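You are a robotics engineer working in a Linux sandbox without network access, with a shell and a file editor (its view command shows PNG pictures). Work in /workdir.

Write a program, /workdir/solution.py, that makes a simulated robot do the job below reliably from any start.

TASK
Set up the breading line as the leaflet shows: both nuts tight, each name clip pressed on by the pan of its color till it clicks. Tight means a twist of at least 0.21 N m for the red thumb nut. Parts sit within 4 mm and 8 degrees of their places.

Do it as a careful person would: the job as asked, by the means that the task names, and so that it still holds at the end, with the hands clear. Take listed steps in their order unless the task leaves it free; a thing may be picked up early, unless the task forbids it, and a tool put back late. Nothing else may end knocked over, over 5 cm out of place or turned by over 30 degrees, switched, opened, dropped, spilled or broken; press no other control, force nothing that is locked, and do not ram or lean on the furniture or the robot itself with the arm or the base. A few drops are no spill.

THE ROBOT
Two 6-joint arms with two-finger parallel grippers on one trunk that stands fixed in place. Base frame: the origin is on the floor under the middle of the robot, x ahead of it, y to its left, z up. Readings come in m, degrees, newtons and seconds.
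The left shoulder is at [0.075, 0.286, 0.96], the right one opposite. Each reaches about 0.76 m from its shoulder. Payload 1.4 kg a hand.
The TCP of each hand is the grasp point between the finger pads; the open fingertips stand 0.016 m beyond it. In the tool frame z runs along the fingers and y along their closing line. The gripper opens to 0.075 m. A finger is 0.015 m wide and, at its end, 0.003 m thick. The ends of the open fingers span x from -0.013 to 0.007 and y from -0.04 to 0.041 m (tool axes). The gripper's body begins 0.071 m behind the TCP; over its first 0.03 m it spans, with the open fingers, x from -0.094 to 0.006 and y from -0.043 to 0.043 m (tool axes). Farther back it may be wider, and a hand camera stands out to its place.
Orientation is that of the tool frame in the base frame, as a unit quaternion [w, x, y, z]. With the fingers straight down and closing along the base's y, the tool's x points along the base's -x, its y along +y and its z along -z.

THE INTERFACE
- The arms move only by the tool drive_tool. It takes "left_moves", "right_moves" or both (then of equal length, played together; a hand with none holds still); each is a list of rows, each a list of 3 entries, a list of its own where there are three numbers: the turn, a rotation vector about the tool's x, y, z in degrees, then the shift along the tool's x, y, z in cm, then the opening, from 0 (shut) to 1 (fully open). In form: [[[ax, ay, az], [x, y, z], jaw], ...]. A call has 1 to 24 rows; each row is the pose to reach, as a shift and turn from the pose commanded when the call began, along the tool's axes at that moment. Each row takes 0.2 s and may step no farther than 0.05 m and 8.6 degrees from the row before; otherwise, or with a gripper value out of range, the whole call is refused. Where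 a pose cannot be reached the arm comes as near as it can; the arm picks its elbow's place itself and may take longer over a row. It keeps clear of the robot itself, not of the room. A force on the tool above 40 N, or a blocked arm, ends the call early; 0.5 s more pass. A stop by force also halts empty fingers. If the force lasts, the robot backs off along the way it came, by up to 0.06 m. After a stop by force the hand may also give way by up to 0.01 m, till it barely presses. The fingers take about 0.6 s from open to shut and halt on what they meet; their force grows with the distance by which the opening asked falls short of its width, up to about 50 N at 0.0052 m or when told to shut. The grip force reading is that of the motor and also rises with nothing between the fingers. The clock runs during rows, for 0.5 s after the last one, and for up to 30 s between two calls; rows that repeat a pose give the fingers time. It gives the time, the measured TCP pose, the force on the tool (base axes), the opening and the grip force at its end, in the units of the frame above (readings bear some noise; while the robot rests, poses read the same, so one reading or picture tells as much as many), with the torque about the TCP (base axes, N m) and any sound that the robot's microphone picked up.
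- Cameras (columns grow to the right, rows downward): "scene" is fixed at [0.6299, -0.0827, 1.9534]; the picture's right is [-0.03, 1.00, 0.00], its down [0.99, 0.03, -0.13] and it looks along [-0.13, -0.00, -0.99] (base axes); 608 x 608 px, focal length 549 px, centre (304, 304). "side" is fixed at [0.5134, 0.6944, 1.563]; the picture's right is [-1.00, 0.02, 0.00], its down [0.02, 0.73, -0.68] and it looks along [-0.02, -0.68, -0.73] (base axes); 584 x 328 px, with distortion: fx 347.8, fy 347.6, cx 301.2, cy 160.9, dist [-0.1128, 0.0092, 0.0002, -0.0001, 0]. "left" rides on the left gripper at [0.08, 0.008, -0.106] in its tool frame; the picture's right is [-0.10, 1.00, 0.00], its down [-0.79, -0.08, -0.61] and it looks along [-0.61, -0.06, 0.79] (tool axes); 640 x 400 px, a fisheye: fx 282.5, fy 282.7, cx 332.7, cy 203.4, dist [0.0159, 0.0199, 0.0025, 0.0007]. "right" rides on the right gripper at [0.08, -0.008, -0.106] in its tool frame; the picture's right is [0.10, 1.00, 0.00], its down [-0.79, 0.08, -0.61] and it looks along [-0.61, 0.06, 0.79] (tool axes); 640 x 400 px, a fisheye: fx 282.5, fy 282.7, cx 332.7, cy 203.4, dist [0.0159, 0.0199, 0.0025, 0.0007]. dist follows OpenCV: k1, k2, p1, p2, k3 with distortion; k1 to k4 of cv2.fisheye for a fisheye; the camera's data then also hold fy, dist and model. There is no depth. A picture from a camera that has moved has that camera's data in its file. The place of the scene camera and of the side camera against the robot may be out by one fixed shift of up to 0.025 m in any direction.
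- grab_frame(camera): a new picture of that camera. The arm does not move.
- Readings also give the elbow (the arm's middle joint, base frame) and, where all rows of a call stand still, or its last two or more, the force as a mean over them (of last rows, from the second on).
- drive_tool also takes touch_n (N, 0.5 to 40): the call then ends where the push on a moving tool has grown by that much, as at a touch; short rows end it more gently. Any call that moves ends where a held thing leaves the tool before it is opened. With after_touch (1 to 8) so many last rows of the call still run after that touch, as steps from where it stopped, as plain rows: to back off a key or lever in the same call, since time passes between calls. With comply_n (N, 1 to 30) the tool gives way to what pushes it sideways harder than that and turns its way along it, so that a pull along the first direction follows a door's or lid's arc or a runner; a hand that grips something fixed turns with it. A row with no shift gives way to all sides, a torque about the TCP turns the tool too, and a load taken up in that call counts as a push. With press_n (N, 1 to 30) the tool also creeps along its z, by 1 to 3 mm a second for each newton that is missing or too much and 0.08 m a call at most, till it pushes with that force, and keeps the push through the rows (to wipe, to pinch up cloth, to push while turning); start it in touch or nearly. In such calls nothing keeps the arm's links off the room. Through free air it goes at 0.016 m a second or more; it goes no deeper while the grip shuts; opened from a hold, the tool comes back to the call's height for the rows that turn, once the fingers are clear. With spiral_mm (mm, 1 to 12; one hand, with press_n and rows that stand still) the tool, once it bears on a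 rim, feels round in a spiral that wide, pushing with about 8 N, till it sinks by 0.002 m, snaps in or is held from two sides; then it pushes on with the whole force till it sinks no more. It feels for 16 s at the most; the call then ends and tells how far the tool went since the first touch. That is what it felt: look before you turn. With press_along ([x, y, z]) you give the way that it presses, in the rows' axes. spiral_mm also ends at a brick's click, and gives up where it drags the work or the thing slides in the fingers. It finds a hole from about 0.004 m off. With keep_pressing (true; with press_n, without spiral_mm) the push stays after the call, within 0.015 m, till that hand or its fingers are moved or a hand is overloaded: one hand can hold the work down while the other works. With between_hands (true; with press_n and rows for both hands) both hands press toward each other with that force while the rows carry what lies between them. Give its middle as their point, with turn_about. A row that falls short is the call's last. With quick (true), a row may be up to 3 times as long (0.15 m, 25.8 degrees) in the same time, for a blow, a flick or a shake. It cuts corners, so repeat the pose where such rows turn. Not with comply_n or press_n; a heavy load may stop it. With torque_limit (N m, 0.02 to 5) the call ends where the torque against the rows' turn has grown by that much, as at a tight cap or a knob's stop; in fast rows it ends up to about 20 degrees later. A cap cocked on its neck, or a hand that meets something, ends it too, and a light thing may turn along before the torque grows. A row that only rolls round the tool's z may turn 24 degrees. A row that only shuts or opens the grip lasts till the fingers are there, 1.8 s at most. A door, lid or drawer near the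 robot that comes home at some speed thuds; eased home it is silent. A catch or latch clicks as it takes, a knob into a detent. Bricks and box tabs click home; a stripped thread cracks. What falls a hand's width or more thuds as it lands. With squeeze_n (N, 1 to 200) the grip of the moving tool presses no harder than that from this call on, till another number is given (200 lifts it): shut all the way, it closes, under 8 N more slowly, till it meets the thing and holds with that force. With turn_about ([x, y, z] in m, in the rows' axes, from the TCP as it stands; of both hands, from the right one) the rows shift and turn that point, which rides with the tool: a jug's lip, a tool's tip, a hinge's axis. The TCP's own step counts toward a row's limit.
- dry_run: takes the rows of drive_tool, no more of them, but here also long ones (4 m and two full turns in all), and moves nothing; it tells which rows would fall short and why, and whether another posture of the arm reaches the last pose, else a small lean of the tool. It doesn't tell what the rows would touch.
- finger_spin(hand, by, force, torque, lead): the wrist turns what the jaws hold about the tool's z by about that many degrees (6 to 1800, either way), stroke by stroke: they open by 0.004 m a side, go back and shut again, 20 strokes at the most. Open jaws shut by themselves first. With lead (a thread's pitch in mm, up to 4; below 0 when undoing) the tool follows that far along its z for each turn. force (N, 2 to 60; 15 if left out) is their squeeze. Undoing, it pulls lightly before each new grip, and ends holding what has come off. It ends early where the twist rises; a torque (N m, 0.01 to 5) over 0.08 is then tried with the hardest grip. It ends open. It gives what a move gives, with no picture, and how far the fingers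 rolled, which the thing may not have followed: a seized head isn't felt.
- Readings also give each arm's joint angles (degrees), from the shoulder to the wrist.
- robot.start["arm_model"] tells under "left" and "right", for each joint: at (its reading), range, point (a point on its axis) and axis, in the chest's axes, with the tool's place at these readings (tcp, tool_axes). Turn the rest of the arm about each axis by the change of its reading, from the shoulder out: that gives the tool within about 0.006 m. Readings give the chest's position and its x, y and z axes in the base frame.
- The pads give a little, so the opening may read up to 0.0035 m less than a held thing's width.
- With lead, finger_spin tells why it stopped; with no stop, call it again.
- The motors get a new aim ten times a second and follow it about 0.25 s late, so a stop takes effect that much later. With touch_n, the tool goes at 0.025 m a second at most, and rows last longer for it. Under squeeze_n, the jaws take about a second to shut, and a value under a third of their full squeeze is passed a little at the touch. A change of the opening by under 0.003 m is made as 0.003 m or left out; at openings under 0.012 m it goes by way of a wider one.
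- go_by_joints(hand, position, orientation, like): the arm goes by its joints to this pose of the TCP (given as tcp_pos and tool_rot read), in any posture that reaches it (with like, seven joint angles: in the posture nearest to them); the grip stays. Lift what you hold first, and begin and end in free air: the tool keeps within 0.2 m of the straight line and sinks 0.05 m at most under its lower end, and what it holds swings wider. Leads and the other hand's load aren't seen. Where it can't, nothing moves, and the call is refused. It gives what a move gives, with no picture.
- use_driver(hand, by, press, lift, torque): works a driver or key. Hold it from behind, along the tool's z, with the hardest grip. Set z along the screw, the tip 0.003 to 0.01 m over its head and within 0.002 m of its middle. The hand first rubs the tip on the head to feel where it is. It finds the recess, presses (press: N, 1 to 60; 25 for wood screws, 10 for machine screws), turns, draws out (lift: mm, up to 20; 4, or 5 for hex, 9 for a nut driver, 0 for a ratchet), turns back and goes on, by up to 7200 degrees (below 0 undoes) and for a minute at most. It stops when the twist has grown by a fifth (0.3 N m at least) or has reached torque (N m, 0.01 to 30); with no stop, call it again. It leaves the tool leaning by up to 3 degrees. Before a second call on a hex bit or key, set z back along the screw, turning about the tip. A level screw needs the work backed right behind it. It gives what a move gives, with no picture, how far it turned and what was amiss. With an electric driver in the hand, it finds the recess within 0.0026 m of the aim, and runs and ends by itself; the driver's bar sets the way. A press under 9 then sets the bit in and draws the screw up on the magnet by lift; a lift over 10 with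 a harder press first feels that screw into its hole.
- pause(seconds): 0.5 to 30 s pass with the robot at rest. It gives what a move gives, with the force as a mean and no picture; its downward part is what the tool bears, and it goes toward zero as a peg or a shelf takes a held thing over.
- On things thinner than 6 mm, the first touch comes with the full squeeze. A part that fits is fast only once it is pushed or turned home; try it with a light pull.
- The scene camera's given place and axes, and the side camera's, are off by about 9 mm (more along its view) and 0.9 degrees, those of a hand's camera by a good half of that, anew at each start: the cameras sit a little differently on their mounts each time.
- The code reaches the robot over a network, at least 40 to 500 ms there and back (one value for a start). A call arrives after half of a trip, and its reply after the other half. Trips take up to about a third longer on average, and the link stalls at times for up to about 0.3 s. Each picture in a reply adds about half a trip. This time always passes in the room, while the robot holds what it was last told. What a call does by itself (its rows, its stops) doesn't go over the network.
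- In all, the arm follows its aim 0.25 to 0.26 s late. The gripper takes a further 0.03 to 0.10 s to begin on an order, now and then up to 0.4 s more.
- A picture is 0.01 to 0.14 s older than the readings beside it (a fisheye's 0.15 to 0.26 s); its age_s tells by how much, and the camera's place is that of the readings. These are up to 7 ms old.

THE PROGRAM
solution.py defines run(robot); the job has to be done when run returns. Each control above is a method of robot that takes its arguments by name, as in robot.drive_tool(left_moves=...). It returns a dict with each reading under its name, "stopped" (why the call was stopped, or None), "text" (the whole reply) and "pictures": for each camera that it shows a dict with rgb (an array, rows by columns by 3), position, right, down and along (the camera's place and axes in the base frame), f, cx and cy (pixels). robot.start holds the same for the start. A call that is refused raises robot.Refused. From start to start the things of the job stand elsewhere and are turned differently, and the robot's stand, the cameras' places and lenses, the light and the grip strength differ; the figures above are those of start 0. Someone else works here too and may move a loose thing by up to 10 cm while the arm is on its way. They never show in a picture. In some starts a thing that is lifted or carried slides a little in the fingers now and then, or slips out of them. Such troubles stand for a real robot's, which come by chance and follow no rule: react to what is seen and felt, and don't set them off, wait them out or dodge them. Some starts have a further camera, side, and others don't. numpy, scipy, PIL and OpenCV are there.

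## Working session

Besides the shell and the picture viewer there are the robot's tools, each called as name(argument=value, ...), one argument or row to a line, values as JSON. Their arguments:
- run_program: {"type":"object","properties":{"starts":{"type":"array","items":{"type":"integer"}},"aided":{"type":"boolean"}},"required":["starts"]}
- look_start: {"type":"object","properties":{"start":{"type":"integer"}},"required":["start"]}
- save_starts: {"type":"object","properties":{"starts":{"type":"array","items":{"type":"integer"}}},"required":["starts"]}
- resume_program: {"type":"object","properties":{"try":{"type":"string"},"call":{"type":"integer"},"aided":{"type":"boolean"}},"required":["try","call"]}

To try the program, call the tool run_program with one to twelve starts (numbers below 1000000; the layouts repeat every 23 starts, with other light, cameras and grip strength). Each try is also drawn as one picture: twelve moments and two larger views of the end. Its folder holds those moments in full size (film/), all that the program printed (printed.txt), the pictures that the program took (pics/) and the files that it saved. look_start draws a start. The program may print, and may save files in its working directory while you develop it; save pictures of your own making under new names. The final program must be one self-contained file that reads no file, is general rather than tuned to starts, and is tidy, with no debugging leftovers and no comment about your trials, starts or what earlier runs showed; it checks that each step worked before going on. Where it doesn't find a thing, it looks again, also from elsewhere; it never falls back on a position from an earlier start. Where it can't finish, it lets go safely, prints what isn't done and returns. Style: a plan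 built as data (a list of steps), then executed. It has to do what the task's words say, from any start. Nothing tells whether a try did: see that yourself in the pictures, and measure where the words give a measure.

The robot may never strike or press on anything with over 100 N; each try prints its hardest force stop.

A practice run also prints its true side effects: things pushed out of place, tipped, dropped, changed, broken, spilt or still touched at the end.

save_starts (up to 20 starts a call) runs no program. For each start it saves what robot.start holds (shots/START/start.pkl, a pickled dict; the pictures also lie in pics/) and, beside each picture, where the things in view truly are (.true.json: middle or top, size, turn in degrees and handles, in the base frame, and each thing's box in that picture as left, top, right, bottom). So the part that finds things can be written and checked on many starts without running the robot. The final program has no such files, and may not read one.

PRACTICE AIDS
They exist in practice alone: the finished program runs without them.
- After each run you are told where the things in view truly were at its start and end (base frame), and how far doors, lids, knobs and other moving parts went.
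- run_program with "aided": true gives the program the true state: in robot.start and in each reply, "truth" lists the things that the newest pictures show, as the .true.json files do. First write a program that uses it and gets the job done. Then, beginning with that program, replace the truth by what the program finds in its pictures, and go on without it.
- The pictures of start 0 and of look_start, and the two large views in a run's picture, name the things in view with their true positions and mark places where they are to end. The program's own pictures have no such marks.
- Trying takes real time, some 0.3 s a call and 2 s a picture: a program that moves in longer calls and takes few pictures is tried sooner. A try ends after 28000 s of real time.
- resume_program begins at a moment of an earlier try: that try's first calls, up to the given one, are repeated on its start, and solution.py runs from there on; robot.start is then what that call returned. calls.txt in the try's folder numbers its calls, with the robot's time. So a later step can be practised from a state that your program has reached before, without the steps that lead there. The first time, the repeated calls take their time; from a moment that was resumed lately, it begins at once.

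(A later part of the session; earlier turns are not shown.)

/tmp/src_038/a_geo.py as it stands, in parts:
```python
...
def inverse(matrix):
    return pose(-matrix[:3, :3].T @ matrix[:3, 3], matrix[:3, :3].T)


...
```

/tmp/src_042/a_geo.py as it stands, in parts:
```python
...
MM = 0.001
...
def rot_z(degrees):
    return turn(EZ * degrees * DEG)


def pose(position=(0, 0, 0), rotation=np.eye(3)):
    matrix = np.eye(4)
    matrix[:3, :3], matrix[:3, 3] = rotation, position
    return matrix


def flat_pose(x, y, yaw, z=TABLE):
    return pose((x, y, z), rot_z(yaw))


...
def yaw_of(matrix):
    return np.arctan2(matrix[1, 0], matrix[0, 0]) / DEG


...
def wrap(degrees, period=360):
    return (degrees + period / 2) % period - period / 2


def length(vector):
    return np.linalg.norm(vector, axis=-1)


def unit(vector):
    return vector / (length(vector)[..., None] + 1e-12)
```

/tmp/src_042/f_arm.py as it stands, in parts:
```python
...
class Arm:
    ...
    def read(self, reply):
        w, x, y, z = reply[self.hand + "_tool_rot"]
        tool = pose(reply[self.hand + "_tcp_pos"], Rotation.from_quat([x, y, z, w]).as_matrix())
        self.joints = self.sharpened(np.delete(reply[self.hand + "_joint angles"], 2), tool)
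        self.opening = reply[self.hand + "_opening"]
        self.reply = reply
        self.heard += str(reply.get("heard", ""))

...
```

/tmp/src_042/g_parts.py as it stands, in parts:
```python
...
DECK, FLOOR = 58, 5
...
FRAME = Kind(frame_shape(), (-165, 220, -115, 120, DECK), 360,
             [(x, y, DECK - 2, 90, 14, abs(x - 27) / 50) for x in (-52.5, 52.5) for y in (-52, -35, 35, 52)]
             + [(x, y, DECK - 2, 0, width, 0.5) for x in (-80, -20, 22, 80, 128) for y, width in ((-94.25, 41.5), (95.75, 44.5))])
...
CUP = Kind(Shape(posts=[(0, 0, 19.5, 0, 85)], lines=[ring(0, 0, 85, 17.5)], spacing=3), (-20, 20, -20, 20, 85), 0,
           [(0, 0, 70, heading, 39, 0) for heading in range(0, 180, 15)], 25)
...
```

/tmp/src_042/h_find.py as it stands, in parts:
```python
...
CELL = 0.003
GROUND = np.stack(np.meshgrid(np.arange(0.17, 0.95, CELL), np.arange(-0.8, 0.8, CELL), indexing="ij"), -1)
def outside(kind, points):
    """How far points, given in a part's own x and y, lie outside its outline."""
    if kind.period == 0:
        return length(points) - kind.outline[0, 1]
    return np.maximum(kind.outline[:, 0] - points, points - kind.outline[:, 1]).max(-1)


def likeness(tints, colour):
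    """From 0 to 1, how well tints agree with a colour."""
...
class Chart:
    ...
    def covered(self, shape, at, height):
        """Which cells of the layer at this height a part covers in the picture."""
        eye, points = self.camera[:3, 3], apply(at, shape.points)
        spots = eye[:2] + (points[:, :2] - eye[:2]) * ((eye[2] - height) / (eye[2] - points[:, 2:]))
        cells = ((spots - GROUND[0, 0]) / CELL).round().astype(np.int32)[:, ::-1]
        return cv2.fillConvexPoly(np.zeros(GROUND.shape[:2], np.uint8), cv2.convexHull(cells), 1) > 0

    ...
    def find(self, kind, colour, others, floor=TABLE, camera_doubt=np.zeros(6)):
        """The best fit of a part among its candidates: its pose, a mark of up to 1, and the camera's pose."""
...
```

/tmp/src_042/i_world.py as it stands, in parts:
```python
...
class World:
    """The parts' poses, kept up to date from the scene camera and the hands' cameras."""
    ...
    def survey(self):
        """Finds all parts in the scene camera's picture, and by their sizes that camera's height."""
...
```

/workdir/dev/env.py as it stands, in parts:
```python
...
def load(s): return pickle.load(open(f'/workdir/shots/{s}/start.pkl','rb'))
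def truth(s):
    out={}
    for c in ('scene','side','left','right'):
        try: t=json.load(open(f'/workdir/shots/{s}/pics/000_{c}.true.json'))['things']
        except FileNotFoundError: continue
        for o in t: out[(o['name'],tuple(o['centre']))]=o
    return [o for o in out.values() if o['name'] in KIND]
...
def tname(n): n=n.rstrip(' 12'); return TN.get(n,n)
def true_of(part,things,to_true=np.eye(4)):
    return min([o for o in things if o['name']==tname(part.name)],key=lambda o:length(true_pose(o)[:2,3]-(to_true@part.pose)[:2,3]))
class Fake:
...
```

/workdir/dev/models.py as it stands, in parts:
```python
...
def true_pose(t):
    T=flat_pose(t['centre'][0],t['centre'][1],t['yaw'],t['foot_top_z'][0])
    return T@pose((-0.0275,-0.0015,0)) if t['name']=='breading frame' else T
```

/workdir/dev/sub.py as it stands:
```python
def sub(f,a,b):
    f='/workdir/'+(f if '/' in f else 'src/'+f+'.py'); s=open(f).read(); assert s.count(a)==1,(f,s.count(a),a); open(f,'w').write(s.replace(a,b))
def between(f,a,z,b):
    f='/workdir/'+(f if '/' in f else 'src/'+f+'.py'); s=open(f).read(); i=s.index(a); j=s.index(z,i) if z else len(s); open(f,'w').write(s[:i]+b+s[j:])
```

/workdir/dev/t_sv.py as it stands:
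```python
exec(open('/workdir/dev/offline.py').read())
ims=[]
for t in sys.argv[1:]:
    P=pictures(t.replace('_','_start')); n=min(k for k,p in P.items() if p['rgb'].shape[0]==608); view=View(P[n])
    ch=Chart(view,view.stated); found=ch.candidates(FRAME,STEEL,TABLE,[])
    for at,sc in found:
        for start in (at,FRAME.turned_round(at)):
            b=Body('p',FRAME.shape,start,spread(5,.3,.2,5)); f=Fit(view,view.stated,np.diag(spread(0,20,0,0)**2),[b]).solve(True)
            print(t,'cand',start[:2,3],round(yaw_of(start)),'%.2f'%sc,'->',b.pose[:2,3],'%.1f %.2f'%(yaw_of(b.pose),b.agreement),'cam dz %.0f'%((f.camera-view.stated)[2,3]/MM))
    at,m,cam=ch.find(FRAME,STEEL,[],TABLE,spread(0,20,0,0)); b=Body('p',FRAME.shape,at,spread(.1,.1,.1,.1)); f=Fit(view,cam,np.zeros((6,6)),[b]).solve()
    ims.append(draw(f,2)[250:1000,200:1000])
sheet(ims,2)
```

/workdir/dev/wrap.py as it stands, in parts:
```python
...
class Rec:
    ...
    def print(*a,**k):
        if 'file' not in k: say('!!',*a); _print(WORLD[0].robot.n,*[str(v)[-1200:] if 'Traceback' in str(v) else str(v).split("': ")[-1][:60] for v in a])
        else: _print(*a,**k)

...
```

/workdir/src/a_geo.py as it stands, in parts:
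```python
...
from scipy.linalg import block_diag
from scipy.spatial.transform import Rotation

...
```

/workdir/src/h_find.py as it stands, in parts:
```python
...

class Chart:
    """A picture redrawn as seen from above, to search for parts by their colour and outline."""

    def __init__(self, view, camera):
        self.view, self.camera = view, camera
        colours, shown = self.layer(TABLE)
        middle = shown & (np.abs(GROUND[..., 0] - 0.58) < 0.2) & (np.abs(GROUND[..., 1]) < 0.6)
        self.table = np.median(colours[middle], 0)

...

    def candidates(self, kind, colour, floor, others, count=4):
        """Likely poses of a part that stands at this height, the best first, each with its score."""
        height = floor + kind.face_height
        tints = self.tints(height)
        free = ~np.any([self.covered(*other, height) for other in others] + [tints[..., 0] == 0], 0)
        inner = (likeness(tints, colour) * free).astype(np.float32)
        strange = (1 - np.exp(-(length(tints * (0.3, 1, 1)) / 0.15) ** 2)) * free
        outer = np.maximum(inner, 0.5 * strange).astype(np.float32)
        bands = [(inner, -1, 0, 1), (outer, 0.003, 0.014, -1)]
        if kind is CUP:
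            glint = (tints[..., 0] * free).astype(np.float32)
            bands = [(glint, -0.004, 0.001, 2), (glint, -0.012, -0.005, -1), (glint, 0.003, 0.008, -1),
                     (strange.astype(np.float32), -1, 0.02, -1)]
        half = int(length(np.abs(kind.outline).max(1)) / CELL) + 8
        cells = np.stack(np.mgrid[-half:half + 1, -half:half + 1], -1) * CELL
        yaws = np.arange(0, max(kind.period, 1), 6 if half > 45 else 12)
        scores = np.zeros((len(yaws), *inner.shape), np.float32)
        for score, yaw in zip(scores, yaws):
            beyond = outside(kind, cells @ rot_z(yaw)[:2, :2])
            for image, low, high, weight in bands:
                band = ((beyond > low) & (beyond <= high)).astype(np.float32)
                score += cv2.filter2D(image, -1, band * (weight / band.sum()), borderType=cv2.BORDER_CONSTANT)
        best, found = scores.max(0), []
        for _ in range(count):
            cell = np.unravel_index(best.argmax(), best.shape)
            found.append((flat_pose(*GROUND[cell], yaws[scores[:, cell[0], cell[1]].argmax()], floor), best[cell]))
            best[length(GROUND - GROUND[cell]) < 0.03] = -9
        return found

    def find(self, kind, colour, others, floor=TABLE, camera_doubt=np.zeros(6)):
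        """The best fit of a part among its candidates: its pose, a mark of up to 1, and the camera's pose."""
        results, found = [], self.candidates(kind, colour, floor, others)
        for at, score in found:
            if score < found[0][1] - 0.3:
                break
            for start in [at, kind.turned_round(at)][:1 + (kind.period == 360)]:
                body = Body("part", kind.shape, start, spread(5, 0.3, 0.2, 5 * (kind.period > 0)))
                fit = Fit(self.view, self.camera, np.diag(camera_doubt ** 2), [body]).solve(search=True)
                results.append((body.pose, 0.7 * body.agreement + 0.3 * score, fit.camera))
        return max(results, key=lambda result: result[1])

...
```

View /workdir/v/a.png

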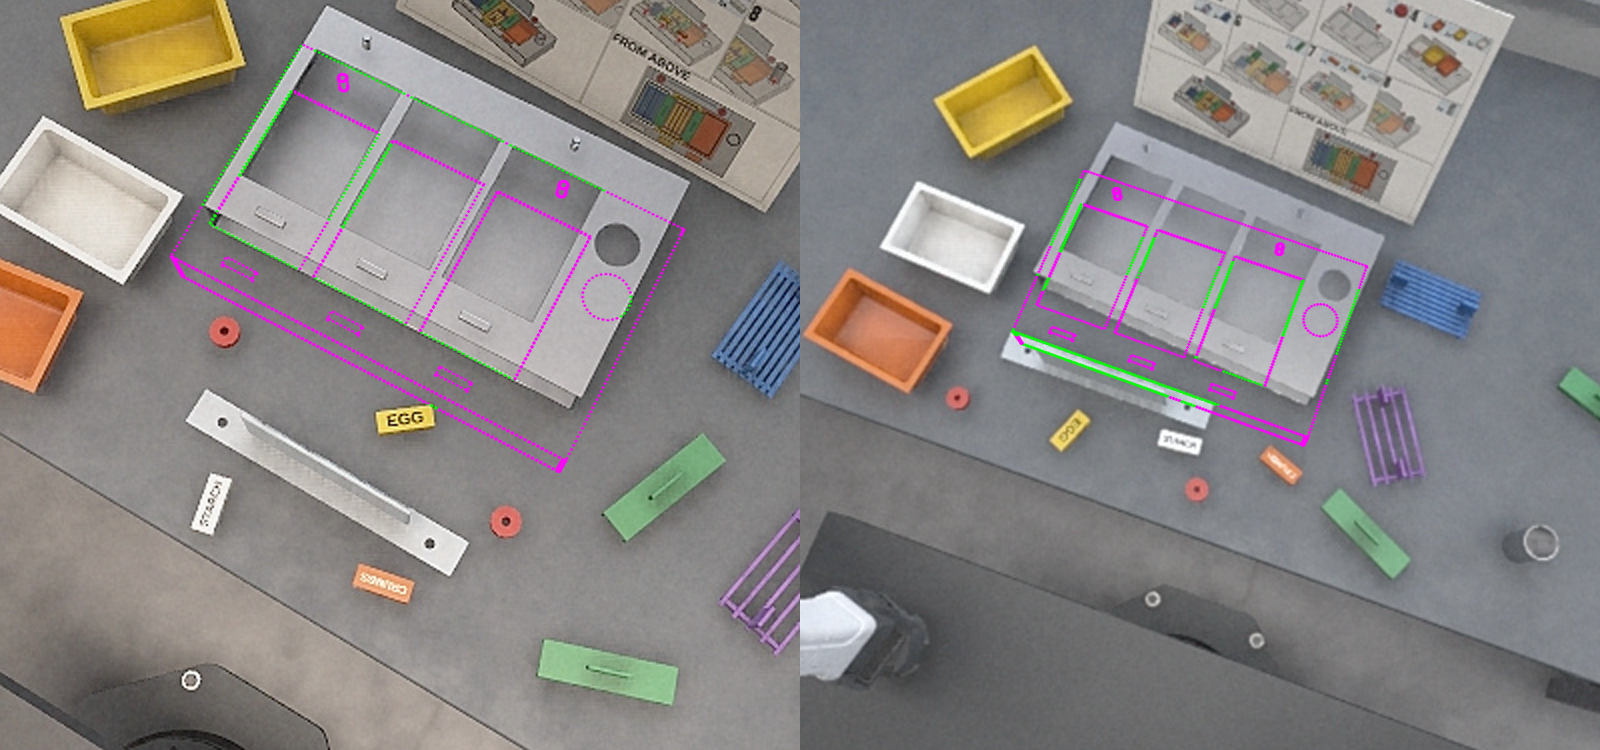

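save_starts(
  starts=[117,118,119,120,121,122,123,124,125,126,127,128,129,130,131,132,133,134,135,136],
)

```text
shots/117: start.pkl, pics/000_scene.true.json, pics/000_right.true.json, pics/000_left.true.json, pics/000_side.true.json
shots/118: start.pkl, pics/000_scene.true.json, pics/000_right.true.json, pics/000_left.true.json, pics/000_side.true.json
shots/119: start.pkl, pics/000_scene.true.json, pics/000_right.true.json, pics/000_left.true.json, pics/000_side.true.json
shots/120: start.pkl, pics/000_scene.true.json, pics/000_right.true.json, pics/000_left.true.json, pics/000_side.true.json
shots/121: start.pkl, pics/000_scene.true.json, pics/000_right.true.json, pics/000_left.true.json, pics/000_side.true.json
shots/122: start.pkl, pics/000_scene.true.json, pics/000_right.true.json, pics/000_left.true.json, pics/000_side.true.json
shots/123: start.pkl, pics/000_scene.true.json, pics/000_right.true.json, pics/000_left.true.json, pics/000_side.true.json
shots/124: start.pkl, pics/000_scene.true.json, pics/000_right.true.json, pics/000_left.true.json, pics/000_side.true.json
shots/125: start.pkl, pics/000_scene.true.json, pics/000_right.true.json, pics/000_left.true.json, pics/000_side.true.json
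shots/126: start.pkl, pics/000_scene.true.json, pics/000_right.true.json, pics/000_left.true.json, pics/000_side.true.json
shots/127: start.pkl, pics/000_scene.true.json, pics/000_right.true.json, pics/000_left.true.json, pics/000_side.true.json
shots/128: start.pkl, pics/000_scene.true.json, pics/000_right.true.json, pics/000_left.true.json, pics/000_side.true.json
shots/129: start.pkl, pics/000_scene.true.json, pics/000_right.true.json, pics/000_left.true.json, pics/000_side.true.json
shots/130: start.pkl, pics/000_scene.true.json, pics/000_right.true.json, pics/000_left.true.json, pics/000_side.true.json
shots/131: start.pkl, pics/000_scene.true.json, pics/000_right.true.json, pics/000_left.true.json, pics/000_side.true.json
shots/132: start.pkl, pics/000_scene.true.json, pics/000_right.true.json, pics/000_left.true.json, pics/000_side.true.json
shots/133: start.pkl, pics/000_scene.true.json, pics/000_right.true.json, pics/000_left.true.json, pics/000_side.true.json
shots/134: start.pkl, pics/000_scene.true.json, pics/000_right.true.json, pics/000_left.true.json, pics/000_side.true.json
shots/135: start.pkl, pics/000_scene.true.json, pics/000_right.true.json, pics/000_left.true.json, pics/000_side.true.json
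shots/136: start.pkl, pics/000_scene.true.json, pics/000_right.true.json, pics/000_left.true.json, pics/000_side.true.json
```

```bash
cd /workdir; ls shots | wc -l; ls dev; sed -n 40,80p dev/env.py
```

```text
60
_s.py
cam.py
close.py
dims.py
dims2.py
dims3.py
e1.py
e10.py
e11.py
e12.py
e13.py
e2.py
e3.py
e4.py
e5.py
e6.py
e7.py
e8.py
e9.py
env.py
errs.py
fingerfit.py
fits.py
fl.py
full.py
fv.py
jl.py
kin.py
layouts.py
mk.py
models.py
offline.py
plot.py
raw.py
replay.py
short.py
smoke.py
sub.py
t_contact.py
t_face.py
t_fast.py
t_find.py
t_fric.py
t_fric2.py
t_j.py
t_look.py
t_plan.py
t_rel.py
t_scan.py
t_slip.py
t_str.py
t_sv.py
t_track.py
tr.sh
tx.py
wrap.py
x1.py
x2.py
x3.py
xlib.py
        return np.r_[p/r*np.sin(a),np.cos(a)]
    return unit(np.r_[p,1])
def runlog(name): return pickle.load(open(f'/workdir/runs/{name}/log.pkl','rb'))
SH={k:build(k) for k in PAR}
def scene_fit(s,view):
    bodies=[Body(o['name'],SH[KIND[o['name']]],true_pose(o),spread(.5,.2,.1,.3)) for o in truth(s%23)]
    return Fit(view,view.stated,np.diag(spread(14,16,.6,.6)**2),bodies).solve(search=True)
def scenes():
    for s in range(40): yield s,View(load(s)['pictures']['scene'])
    for f in sorted(glob.glob('/workdir/runs/01[23]_*')):
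        st,log=runlog(os.path.basename(f)); yield int(f.split('start')[1]),View([d for n,k,d in log if n=='grab_frame' and k['camera']=='scene'][0]['pictures']['scene'])
TN={'frame':'breading frame','white pan':'white breading pan','yellow pan':'yellow breading pan','orange pan':'orange breading pan','guard':'splash guard','bridge':'drip bridge','nut':'red thumb nut','egg clip':'egg name clip','crumbs clip':'crumbs name clip','starch clip':'starch name clip','cup':'fork cup'}
def tname(n): n=n.rstrip(' 12'); return TN.get(n,n)
def true_of(part,things,to_true=np.eye(4)):
    return min([o for o in things if o['name']==tname(part.name)],key=lambda o:length(true_pose(o)[:2,3]-(to_true@part.pose)[:2,3]))
class Fake:
    def __init__(s,start): s.start=start; s.next=None
    def grab_frame(s,camera): return s.next
```

```bash
cd /workdir && export OMP_NUM_THREADS=1 OPENBLAS_NUM_THREADS=1; cat dev/t_find.py; cat > /tmp/e3.py <<'E'
exec(open('/workdir/dev/sub.py').read())
between('h_find','    def candidates(','    def find(self','''    def colour_scores(self, kind, colour, height, others):
        """Yaws, and for each of them and each cell how well the colours there suit a part's outline."""
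        tints = self.tints(height)
        free = ~np.any([self.covered(*other, height) for other in others] + [tints[..., 0] == 0], 0)
        inner = likeness(tints, colour) * free
        strange = (1 - np.exp(-(length(tints * (0.3, 1, 1)) / 0.15) ** 2)) * free
        bands = [(inner, -1, 0, 1), (np.maximum(inner, 0.5 * strange), 0.003, 0.014, -1)]
        if kind is CUP:
            glint = tints[..., 0] * free
            bands = [(glint, -0.004, 0.001, 2), (glint, -0.012, -0.005, -1), (glint, 0.003, 0.008, -1),
                     (strange, -1, 0.02, -1)]
        half = int(length(np.abs(kind.outline).max(1)) / CELL) + 8
        cells = np.stack(np.mgrid[-half:half + 1, -half:half + 1], -1) * CELL
        yaws = np.arange(0, max(kind.period, 1), 6 if half > 45 else 12)
        scores = np.zeros((len(yaws), *inner.shape), np.float32)
        for score, yaw in zip(scores, yaws):
            beyond = outside(kind, cells @ rot_z(yaw)[:2, :2])
            for image, low, high, weight in bands:
                band = (beyond > low) & (beyond <= high)
                score += correlate(image, band * (weight / band.sum()))
        return yaws, scores

    def edge_scores(self, shape, height):
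        """Yaws, and for each of them and each cell how well the edges there suit those of the frame's deck.
        Directions are squared as complex numbers, so that an edge counts whichever side of it is brighter."""
        slope = np.dstack(np.gradient(self.tints(height)[..., 0])) @ (1, 1j)
        edges = gaussian_filter(slope ** 2 / (np.abs(slope) ** 2 + 0.03 ** 2), 1)
        top = np.abs(shape.points[:, 2] - DECK * MM) < 1e-4
        yaws, half = np.arange(0, 360, 2), int(length(shape.points).max() / CELL) + 1
        scores = np.zeros((len(yaws), *edges.shape), np.float32)
        for score, yaw in zip(scores, yaws):
            points, steps = (values[top] @ rot_z(yaw)[:2].T for values in (shape.points, shape.steps))
            pattern = np.zeros((2 * half + 1,) * 2, complex)
            np.add.at(pattern, tuple((points / CELL + half).round().astype(int).T), -(unit(steps) @ (1, 1j)) ** 2)
            score += (correlate(edges.real, pattern.real) + correlate(edges.imag, pattern.imag)) / top.sum()
        return yaws, scores

    def candidates(self, kind, colour, floor, others, count=4):
        """Likely poses of a part that stands at this height, the best first, each with its score."""
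        height = floor + kind.face_height
        yaws, scores = (self.edge_scores(kind.shape, height) if kind is FRAME
                        else self.colour_scores(kind, colour, height, others))
        best, found = scores.max(0), []
        for _ in range(count):
            cell = np.unravel_index(best.argmax(), best.shape)
            found.append((flat_pose(*GROUND[cell], yaws[scores[:, cell[0], cell[1]].argmax()], floor), best[cell]))
            best[length(GROUND - GROUND[cell]) < 0.03] = -9
        return found

''')
sub('h_find','class Chart:','''def correlate(image, pattern):
    return cv2.filter2D(image.astype(np.float32), -1, pattern.astype(np.float32), borderType=cv2.BORDER_CONSTANT)


class Chart:''')
sub('a_geo','from scipy.spatial','from scipy.ndimage import gaussian_filter\nfrom scipy.spatial')
E
python /tmp/e3.py; time python dev/t_sv.py 042_130 042_133
```

```text
exec(open('/workdir/dev/env.py').read())
TN={'frame':'breading frame','white pan':'white breading pan','yellow pan':'yellow breading pan','orange pan':'orange breading pan','guard':'splash guard','bridge':'drip bridge','nut':'red thumb nut','egg clip':'egg name clip','crumbs clip':'crumbs name clip','starch clip':'starch name clip','cup':'fork cup'}
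cams=pickle.load(open('cams.pkl','rb'))
sel=[int(a) for a in sys.argv[1:]]
for s,v in scenes():
    if s not in sel: continue
    t0=time.time(); ch=Chart(v,cams[s]); others=[]; out=[]
    for name,kind,col in PARTS:
        at,mark,_=ch.find(kind,col,others); 
        sec=ch.candidates(kind,col,TABLE,others,3)
        others.append((kind,at))
        n=name.rstrip(' 12'); o=min([o for o in truth(s%23) if o['name']==TN.get(n,n)],key=lambda o:length(true_pose(o)[:2,3]-at[:2,3]))
        e=length(true_pose(o)[:2,3]-at[:2,3])/MM; dy=wrap(yaw_of(at)-o['yaw'],kind.period) if kind.period else 0
        out.append(f"{name[:3]} {mark:.2f}({sec[0][1]:.1f}/{sec[1][1]:.1f})"+(f" !!{e:.0f},{dy:.0f}" if e>5 or abs(dy)>5 else ''))
    print(s,'%.0fs'%(time.time()-t0),' '.join(out),flush=True)
042_130 cand [0.73 0.09] -88 0.52 -> [0.72 0.09] -86.8 0.86 cam dz -12
042_130 cand [0.73 0.04] 92 0.52 -> [0.73 0.03] 93.2 0.48 cam dz -10
042_130 cand [0.72 0.2 ] 92 0.35 -> [0.72 0.2 ] 92.7 0.49 cam dz -6
042_130 cand [0.72 0.25] -88 0.35 -> [0.71 0.26] -87.9 0.37 cam dz -15
042_130 cand [ 0.73 -0.01] -86 0.32 -> [ 0.73 -0.02] -86.8 0.55 cam dz -11
042_130 cand [ 0.74 -0.07] 94 0.32 -> [ 0.73 -0.07] 93.2 0.40 cam dz -8
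042_130 cand [0.68 0.09] -88 0.30 -> [0.68 0.09] -86.8 0.33 cam dz -12
042_130 cand [0.69 0.03] 92 0.30 -> [0.68 0.03] 93.4 0.21 cam dz -13
042_133 cand [0.64 0.18] -96 0.40 -> [0.62 0.17] -96.2 0.78 cam dz -41
042_133 cand [0.64 0.12] 84 0.40 -> [0.62 0.12] 83.8 0.48 cam dz -39
042_133 cand [0.67 0.17] -96 0.28 -> [0.66 0.17] -96.4 0.43 cam dz -45
042_133 cand [0.67 0.11] 84 0.28 -> [0.66 0.11] 83.6 0.29 cam dz -38
042_133 cand [0.65 0.29] -98 0.24 -> [0.63 0.28] -96.1 0.51 cam dz -40
042_133 cand [0.65 0.23] 82 0.24 -> [0.63 0.23] 83.9 0.32 cam dz -31
042_133 cand [0.59 0.18] -96 0.23 -> [0.62 0.17] -96.2 0.78 cam dz -42
042_133 cand [0.59 0.12] 84 0.23 -> [0.58 0.11] 89.1 0.26 cam dz 60
real	0m24.708s
user	0m24.206s
sys	0m0.402s
```

```bash
cd /workdir && export OMP_NUM_THREADS=1 OPENBLAS_NUM_THREADS=1; cat > dev/t_survey.py <<'E'
# survey on saved starts; prints parts that are off
exec(open('/workdir/dev/env.py').read())
for s in map(int,sys.argv[1:]):
    st=load(s); R=Fake(st); R.next=dict(pictures=st['pictures']); W=World(R); t0=time.time(); W.survey(); th=truth(s)
    names={o['name'] for o in th}; ps=[p for p in W.parts.values() if tname(p.name) in names]
    A=np.eye(4)
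    for _ in range(3):
        a=np.array([p.pose[:2,3] for p in ps]); b=np.array([true_pose(true_of(p,th,A))[:2,3] for p in ps])
        M,_=cv2.estimateAffinePartial2D(a*1000,b*1000,ransacReprojThreshold=6); A=np.eye(4); A[:2,:2]=M[:,:2]; A[:2,3]=M[:,2]/1000
    e=length(a@A[:2,:2].T+A[:2,3]-b)/MM; out=[]
    for p,x in zip(ps,e):
        dy=wrap(yaw_of(A@p.pose)-true_of(p,th,A)['yaw'],p.kind.period) if p.kind.period else 0
        if x>7 or abs(dy)>6 or p is not W.frame and p.mark<.55: out.append('%s %.0fmm %.0fdeg m%.2f'%(p.name,x,dy,getattr(p,'mark',0)))
    lf=inverse(W.frame.pose)@W.leaflet
    print(s,'%.0fs frame %.2f leaf %.0f %.0f %.0f'%(time.time()-t0,W.frame.agreement,*lf[:2,3]/MM,yaw_of(lf)),'; '.join(out),flush=True)
E
(python dev/t_survey.py $(seq 0 19) $(seq 117 126) > /tmp/a.txt 2>&1 & python dev/t_survey.py $(seq 20 39) $(seq 127 136) > /tmp/b.txt 2>&1; wait); cat /tmp/a.txt /tmp/b.txt | cut -c1-200
```

```text
0 14s frame 0.86 leaf 29 249 -12 
1 15s frame 0.76 leaf -92 217 -11 bridge 2 49mm -11deg m0.39
2 15s frame 0.85 leaf 69 169 -0 
3 15s frame 0.77 leaf 127 237 3 nut 2 14mm 0deg m0.38; crumbs clip 1095mm -21deg m0.00
4 16s frame 0.81 leaf -90 312 1 crumbs clip 400mm 37deg m0.38
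5 15s frame 0.73 leaf -54 211 13 egg clip 507mm 9deg m0.33; crumbs clip 593mm 28deg m0.33; cup 0mm 0deg m0.46
6 15s frame 0.86 leaf -73 -233 -173 crumbs clip 710mm -77deg m0.00
7 15s frame 0.85 leaf 57 229 8 
8 16s frame 0.82 leaf 101 219 -18 
9 16s frame 0.82 leaf 106 247 5 
10 16s frame 0.80 leaf 55 -212 -174 
11 17s frame 0.71 leaf 148 173 -12 egg clip 2mm -36deg m0.23
12 16s frame 0.81 leaf 21 233 8 crumbs clip 385mm -60deg m0.00
13 16s frame 0.72 leaf -79 248 8 nut 2 0mm 0deg m0.53; egg clip 436mm -8deg m0.23
14 15s frame 0.66 leaf 14 182 -7 orange pan 70mm 67deg m0.23; guard 249mm 46deg m0.40; starch clip 311mm -48deg m0.51; cup 1mm 0deg m0.54
15 16s frame 0.84 leaf 92 170 -2 orange pan 1mm 0deg m0.53
16 16s frame 0.80 leaf 176 194 -0 cup 1mm 0deg m0.53
17 16s frame 0.82 leaf 122 254 4 guard 862mm 63deg m0.32; egg clip 8mm -2deg m0.51
18 16s frame 0.70 leaf 35 186 -0 guard 135mm 69deg m0.39
19 17s frame 0.81 leaf 13 -192 178 bridge 2 1mm -0deg m0.33; egg clip 694mm 29deg m0.31
117 16s frame 0.80 leaf 67 185 1 guard 649mm -73deg m0.39
118 16s frame 0.80 leaf 127 240 3 bridge 2 13mm -6deg m0.24; nut 2 204mm 0deg m0.29
119 16s frame 0.80 leaf -89 311 3 nut 2 1mm 0deg m0.53
120 16s frame 0.75 leaf -54 202 13 nut 2 678mm 0deg m0.00; egg clip 2mm -4deg m0.43; starch clip 316mm 66deg m0.45
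121 16s frame 0.70 leaf -71 -244 -172 orange pan 106mm 55deg m0.20; guard 2mm 0deg m0.52; crumbs clip 32mm -66deg m0.41
122 16s frame 0.82 leaf 58 223 7 
123 16s frame 0.79 leaf 107 231 -18 
124 15s frame 0.87 leaf 102 241 2 
125 15s frame 0.74 leaf 59 -211 -173 orange pan 3mm 35deg m0.28
126 15s frame 0.79 leaf 142 174 -11 guard 197mm 59deg m0.36; egg clip 10mm 27deg m0.46
20 15s frame 0.85 leaf 48 219 -1 nut 2 8mm 0deg m0.52
21 17s frame 0.73 leaf -89 196 2 white pan 1mm -0deg m0.54; guard 130mm -105deg m0.30; nut 2 16mm 0deg m0.33
22 15s frame 0.84 leaf -31 212 6 
23 15s frame 0.75 leaf 38 266 -12 bridge 2 31mm 20deg m0.26; nut 2 748mm 0deg m0.00
24 14s frame 0.77 leaf -94 209 -10 egg clip 866mm 40deg m0.00
25 15s frame 0.86 leaf 73 181 1 
26 15s frame 0.72 leaf 125 240 3 nut 2 0mm 0deg m0.38; crumbs clip 437mm -27deg m0.36
27 16s frame 0.85 leaf -90 308 1 starch clip 174mm 33deg m0.61
28 16s frame 0.79 leaf -51 207 15 
29 16s frame 0.84 leaf -73 -234 -172 
30 16s frame 0.78 leaf 58 224 6 bridge 2 349mm -86deg m0.26; cup 872mm 0deg m0.23
31 16s frame 0.83 leaf 105 230 -17 bridge 2 1mm -0deg m0.50; nut 2 523mm 0deg m0.00
32 16s frame 0.77 leaf 106 238 2 
33 16s frame 0.83 leaf 58 -213 -174 egg clip 22mm -86deg m0.34
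34 16s frame 0.78 leaf 140 166 -10 orange pan 394mm 72deg m0.17; crumbs clip 517mm -17deg m0.32; starch clip 599mm 85deg m0.43
35 16s frame 0.84 leaf 22 239 9 
36 16s frame 0.71 leaf -80 253 8 
37 16s frame 0.76 leaf 11 186 -7 orange pan 2mm -0deg m0.48; guard 727mm -116deg m0.48; nut 2 204mm 0deg m0.41; starch clip 197mm 9deg m0.45
38 16s frame 0.85 leaf 90 167 -2 orange pan 45mm 1deg m0.25
39 16s frame 0.81 leaf 170 192 -2 orange pan 1mm -0deg m0.52; nut 2 0mm 0deg m0.49
127 16s frame 0.82 leaf 21 235 8 
128 17s frame 0.73 leaf -81 252 8 orange pan 1mm 0deg m0.55
129 16s frame 0.82 leaf 14 179 -7 orange pan 10mm -0deg m0.61; guard 364mm -128deg m0.32; nut 2 220mm 0deg m0.32; egg clip 3mm 3deg m0.54; starch clip 196mm -4deg m0.54
130 16s frame 0.86 leaf 86 171 -2 orange pan 43mm -7deg m0.26
131 16s frame 0.82 leaf 174 195 -4 cup 1mm 0deg m0.52
132 16s frame 0.80 leaf 121 253 5 white pan 280mm 79deg m0.42; orange pan 447mm 74deg m0.20; crumbs clip 415mm 51deg m0.59
133 14s frame 0.71 leaf 37 184 2 orange pan 36mm -90deg m0.48; guard 235mm -105deg m0.36; nut 2 4mm 0deg m0.29; cup 0mm 0deg m0.48
134 15s frame 0.72 leaf 11 -205 178 orange pan 9mm -1deg m0.46; cup 0mm 0deg m0.52
135 16s frame 0.73 leaf 50 226 -2 nut 2 199mm 0deg m0.27; egg clip 444mm -4deg m0.44
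136 15s frame 0.76 leaf -89 195 4 guard 144mm -99deg m0.34; nut 2 11mm 0deg m0.44
```

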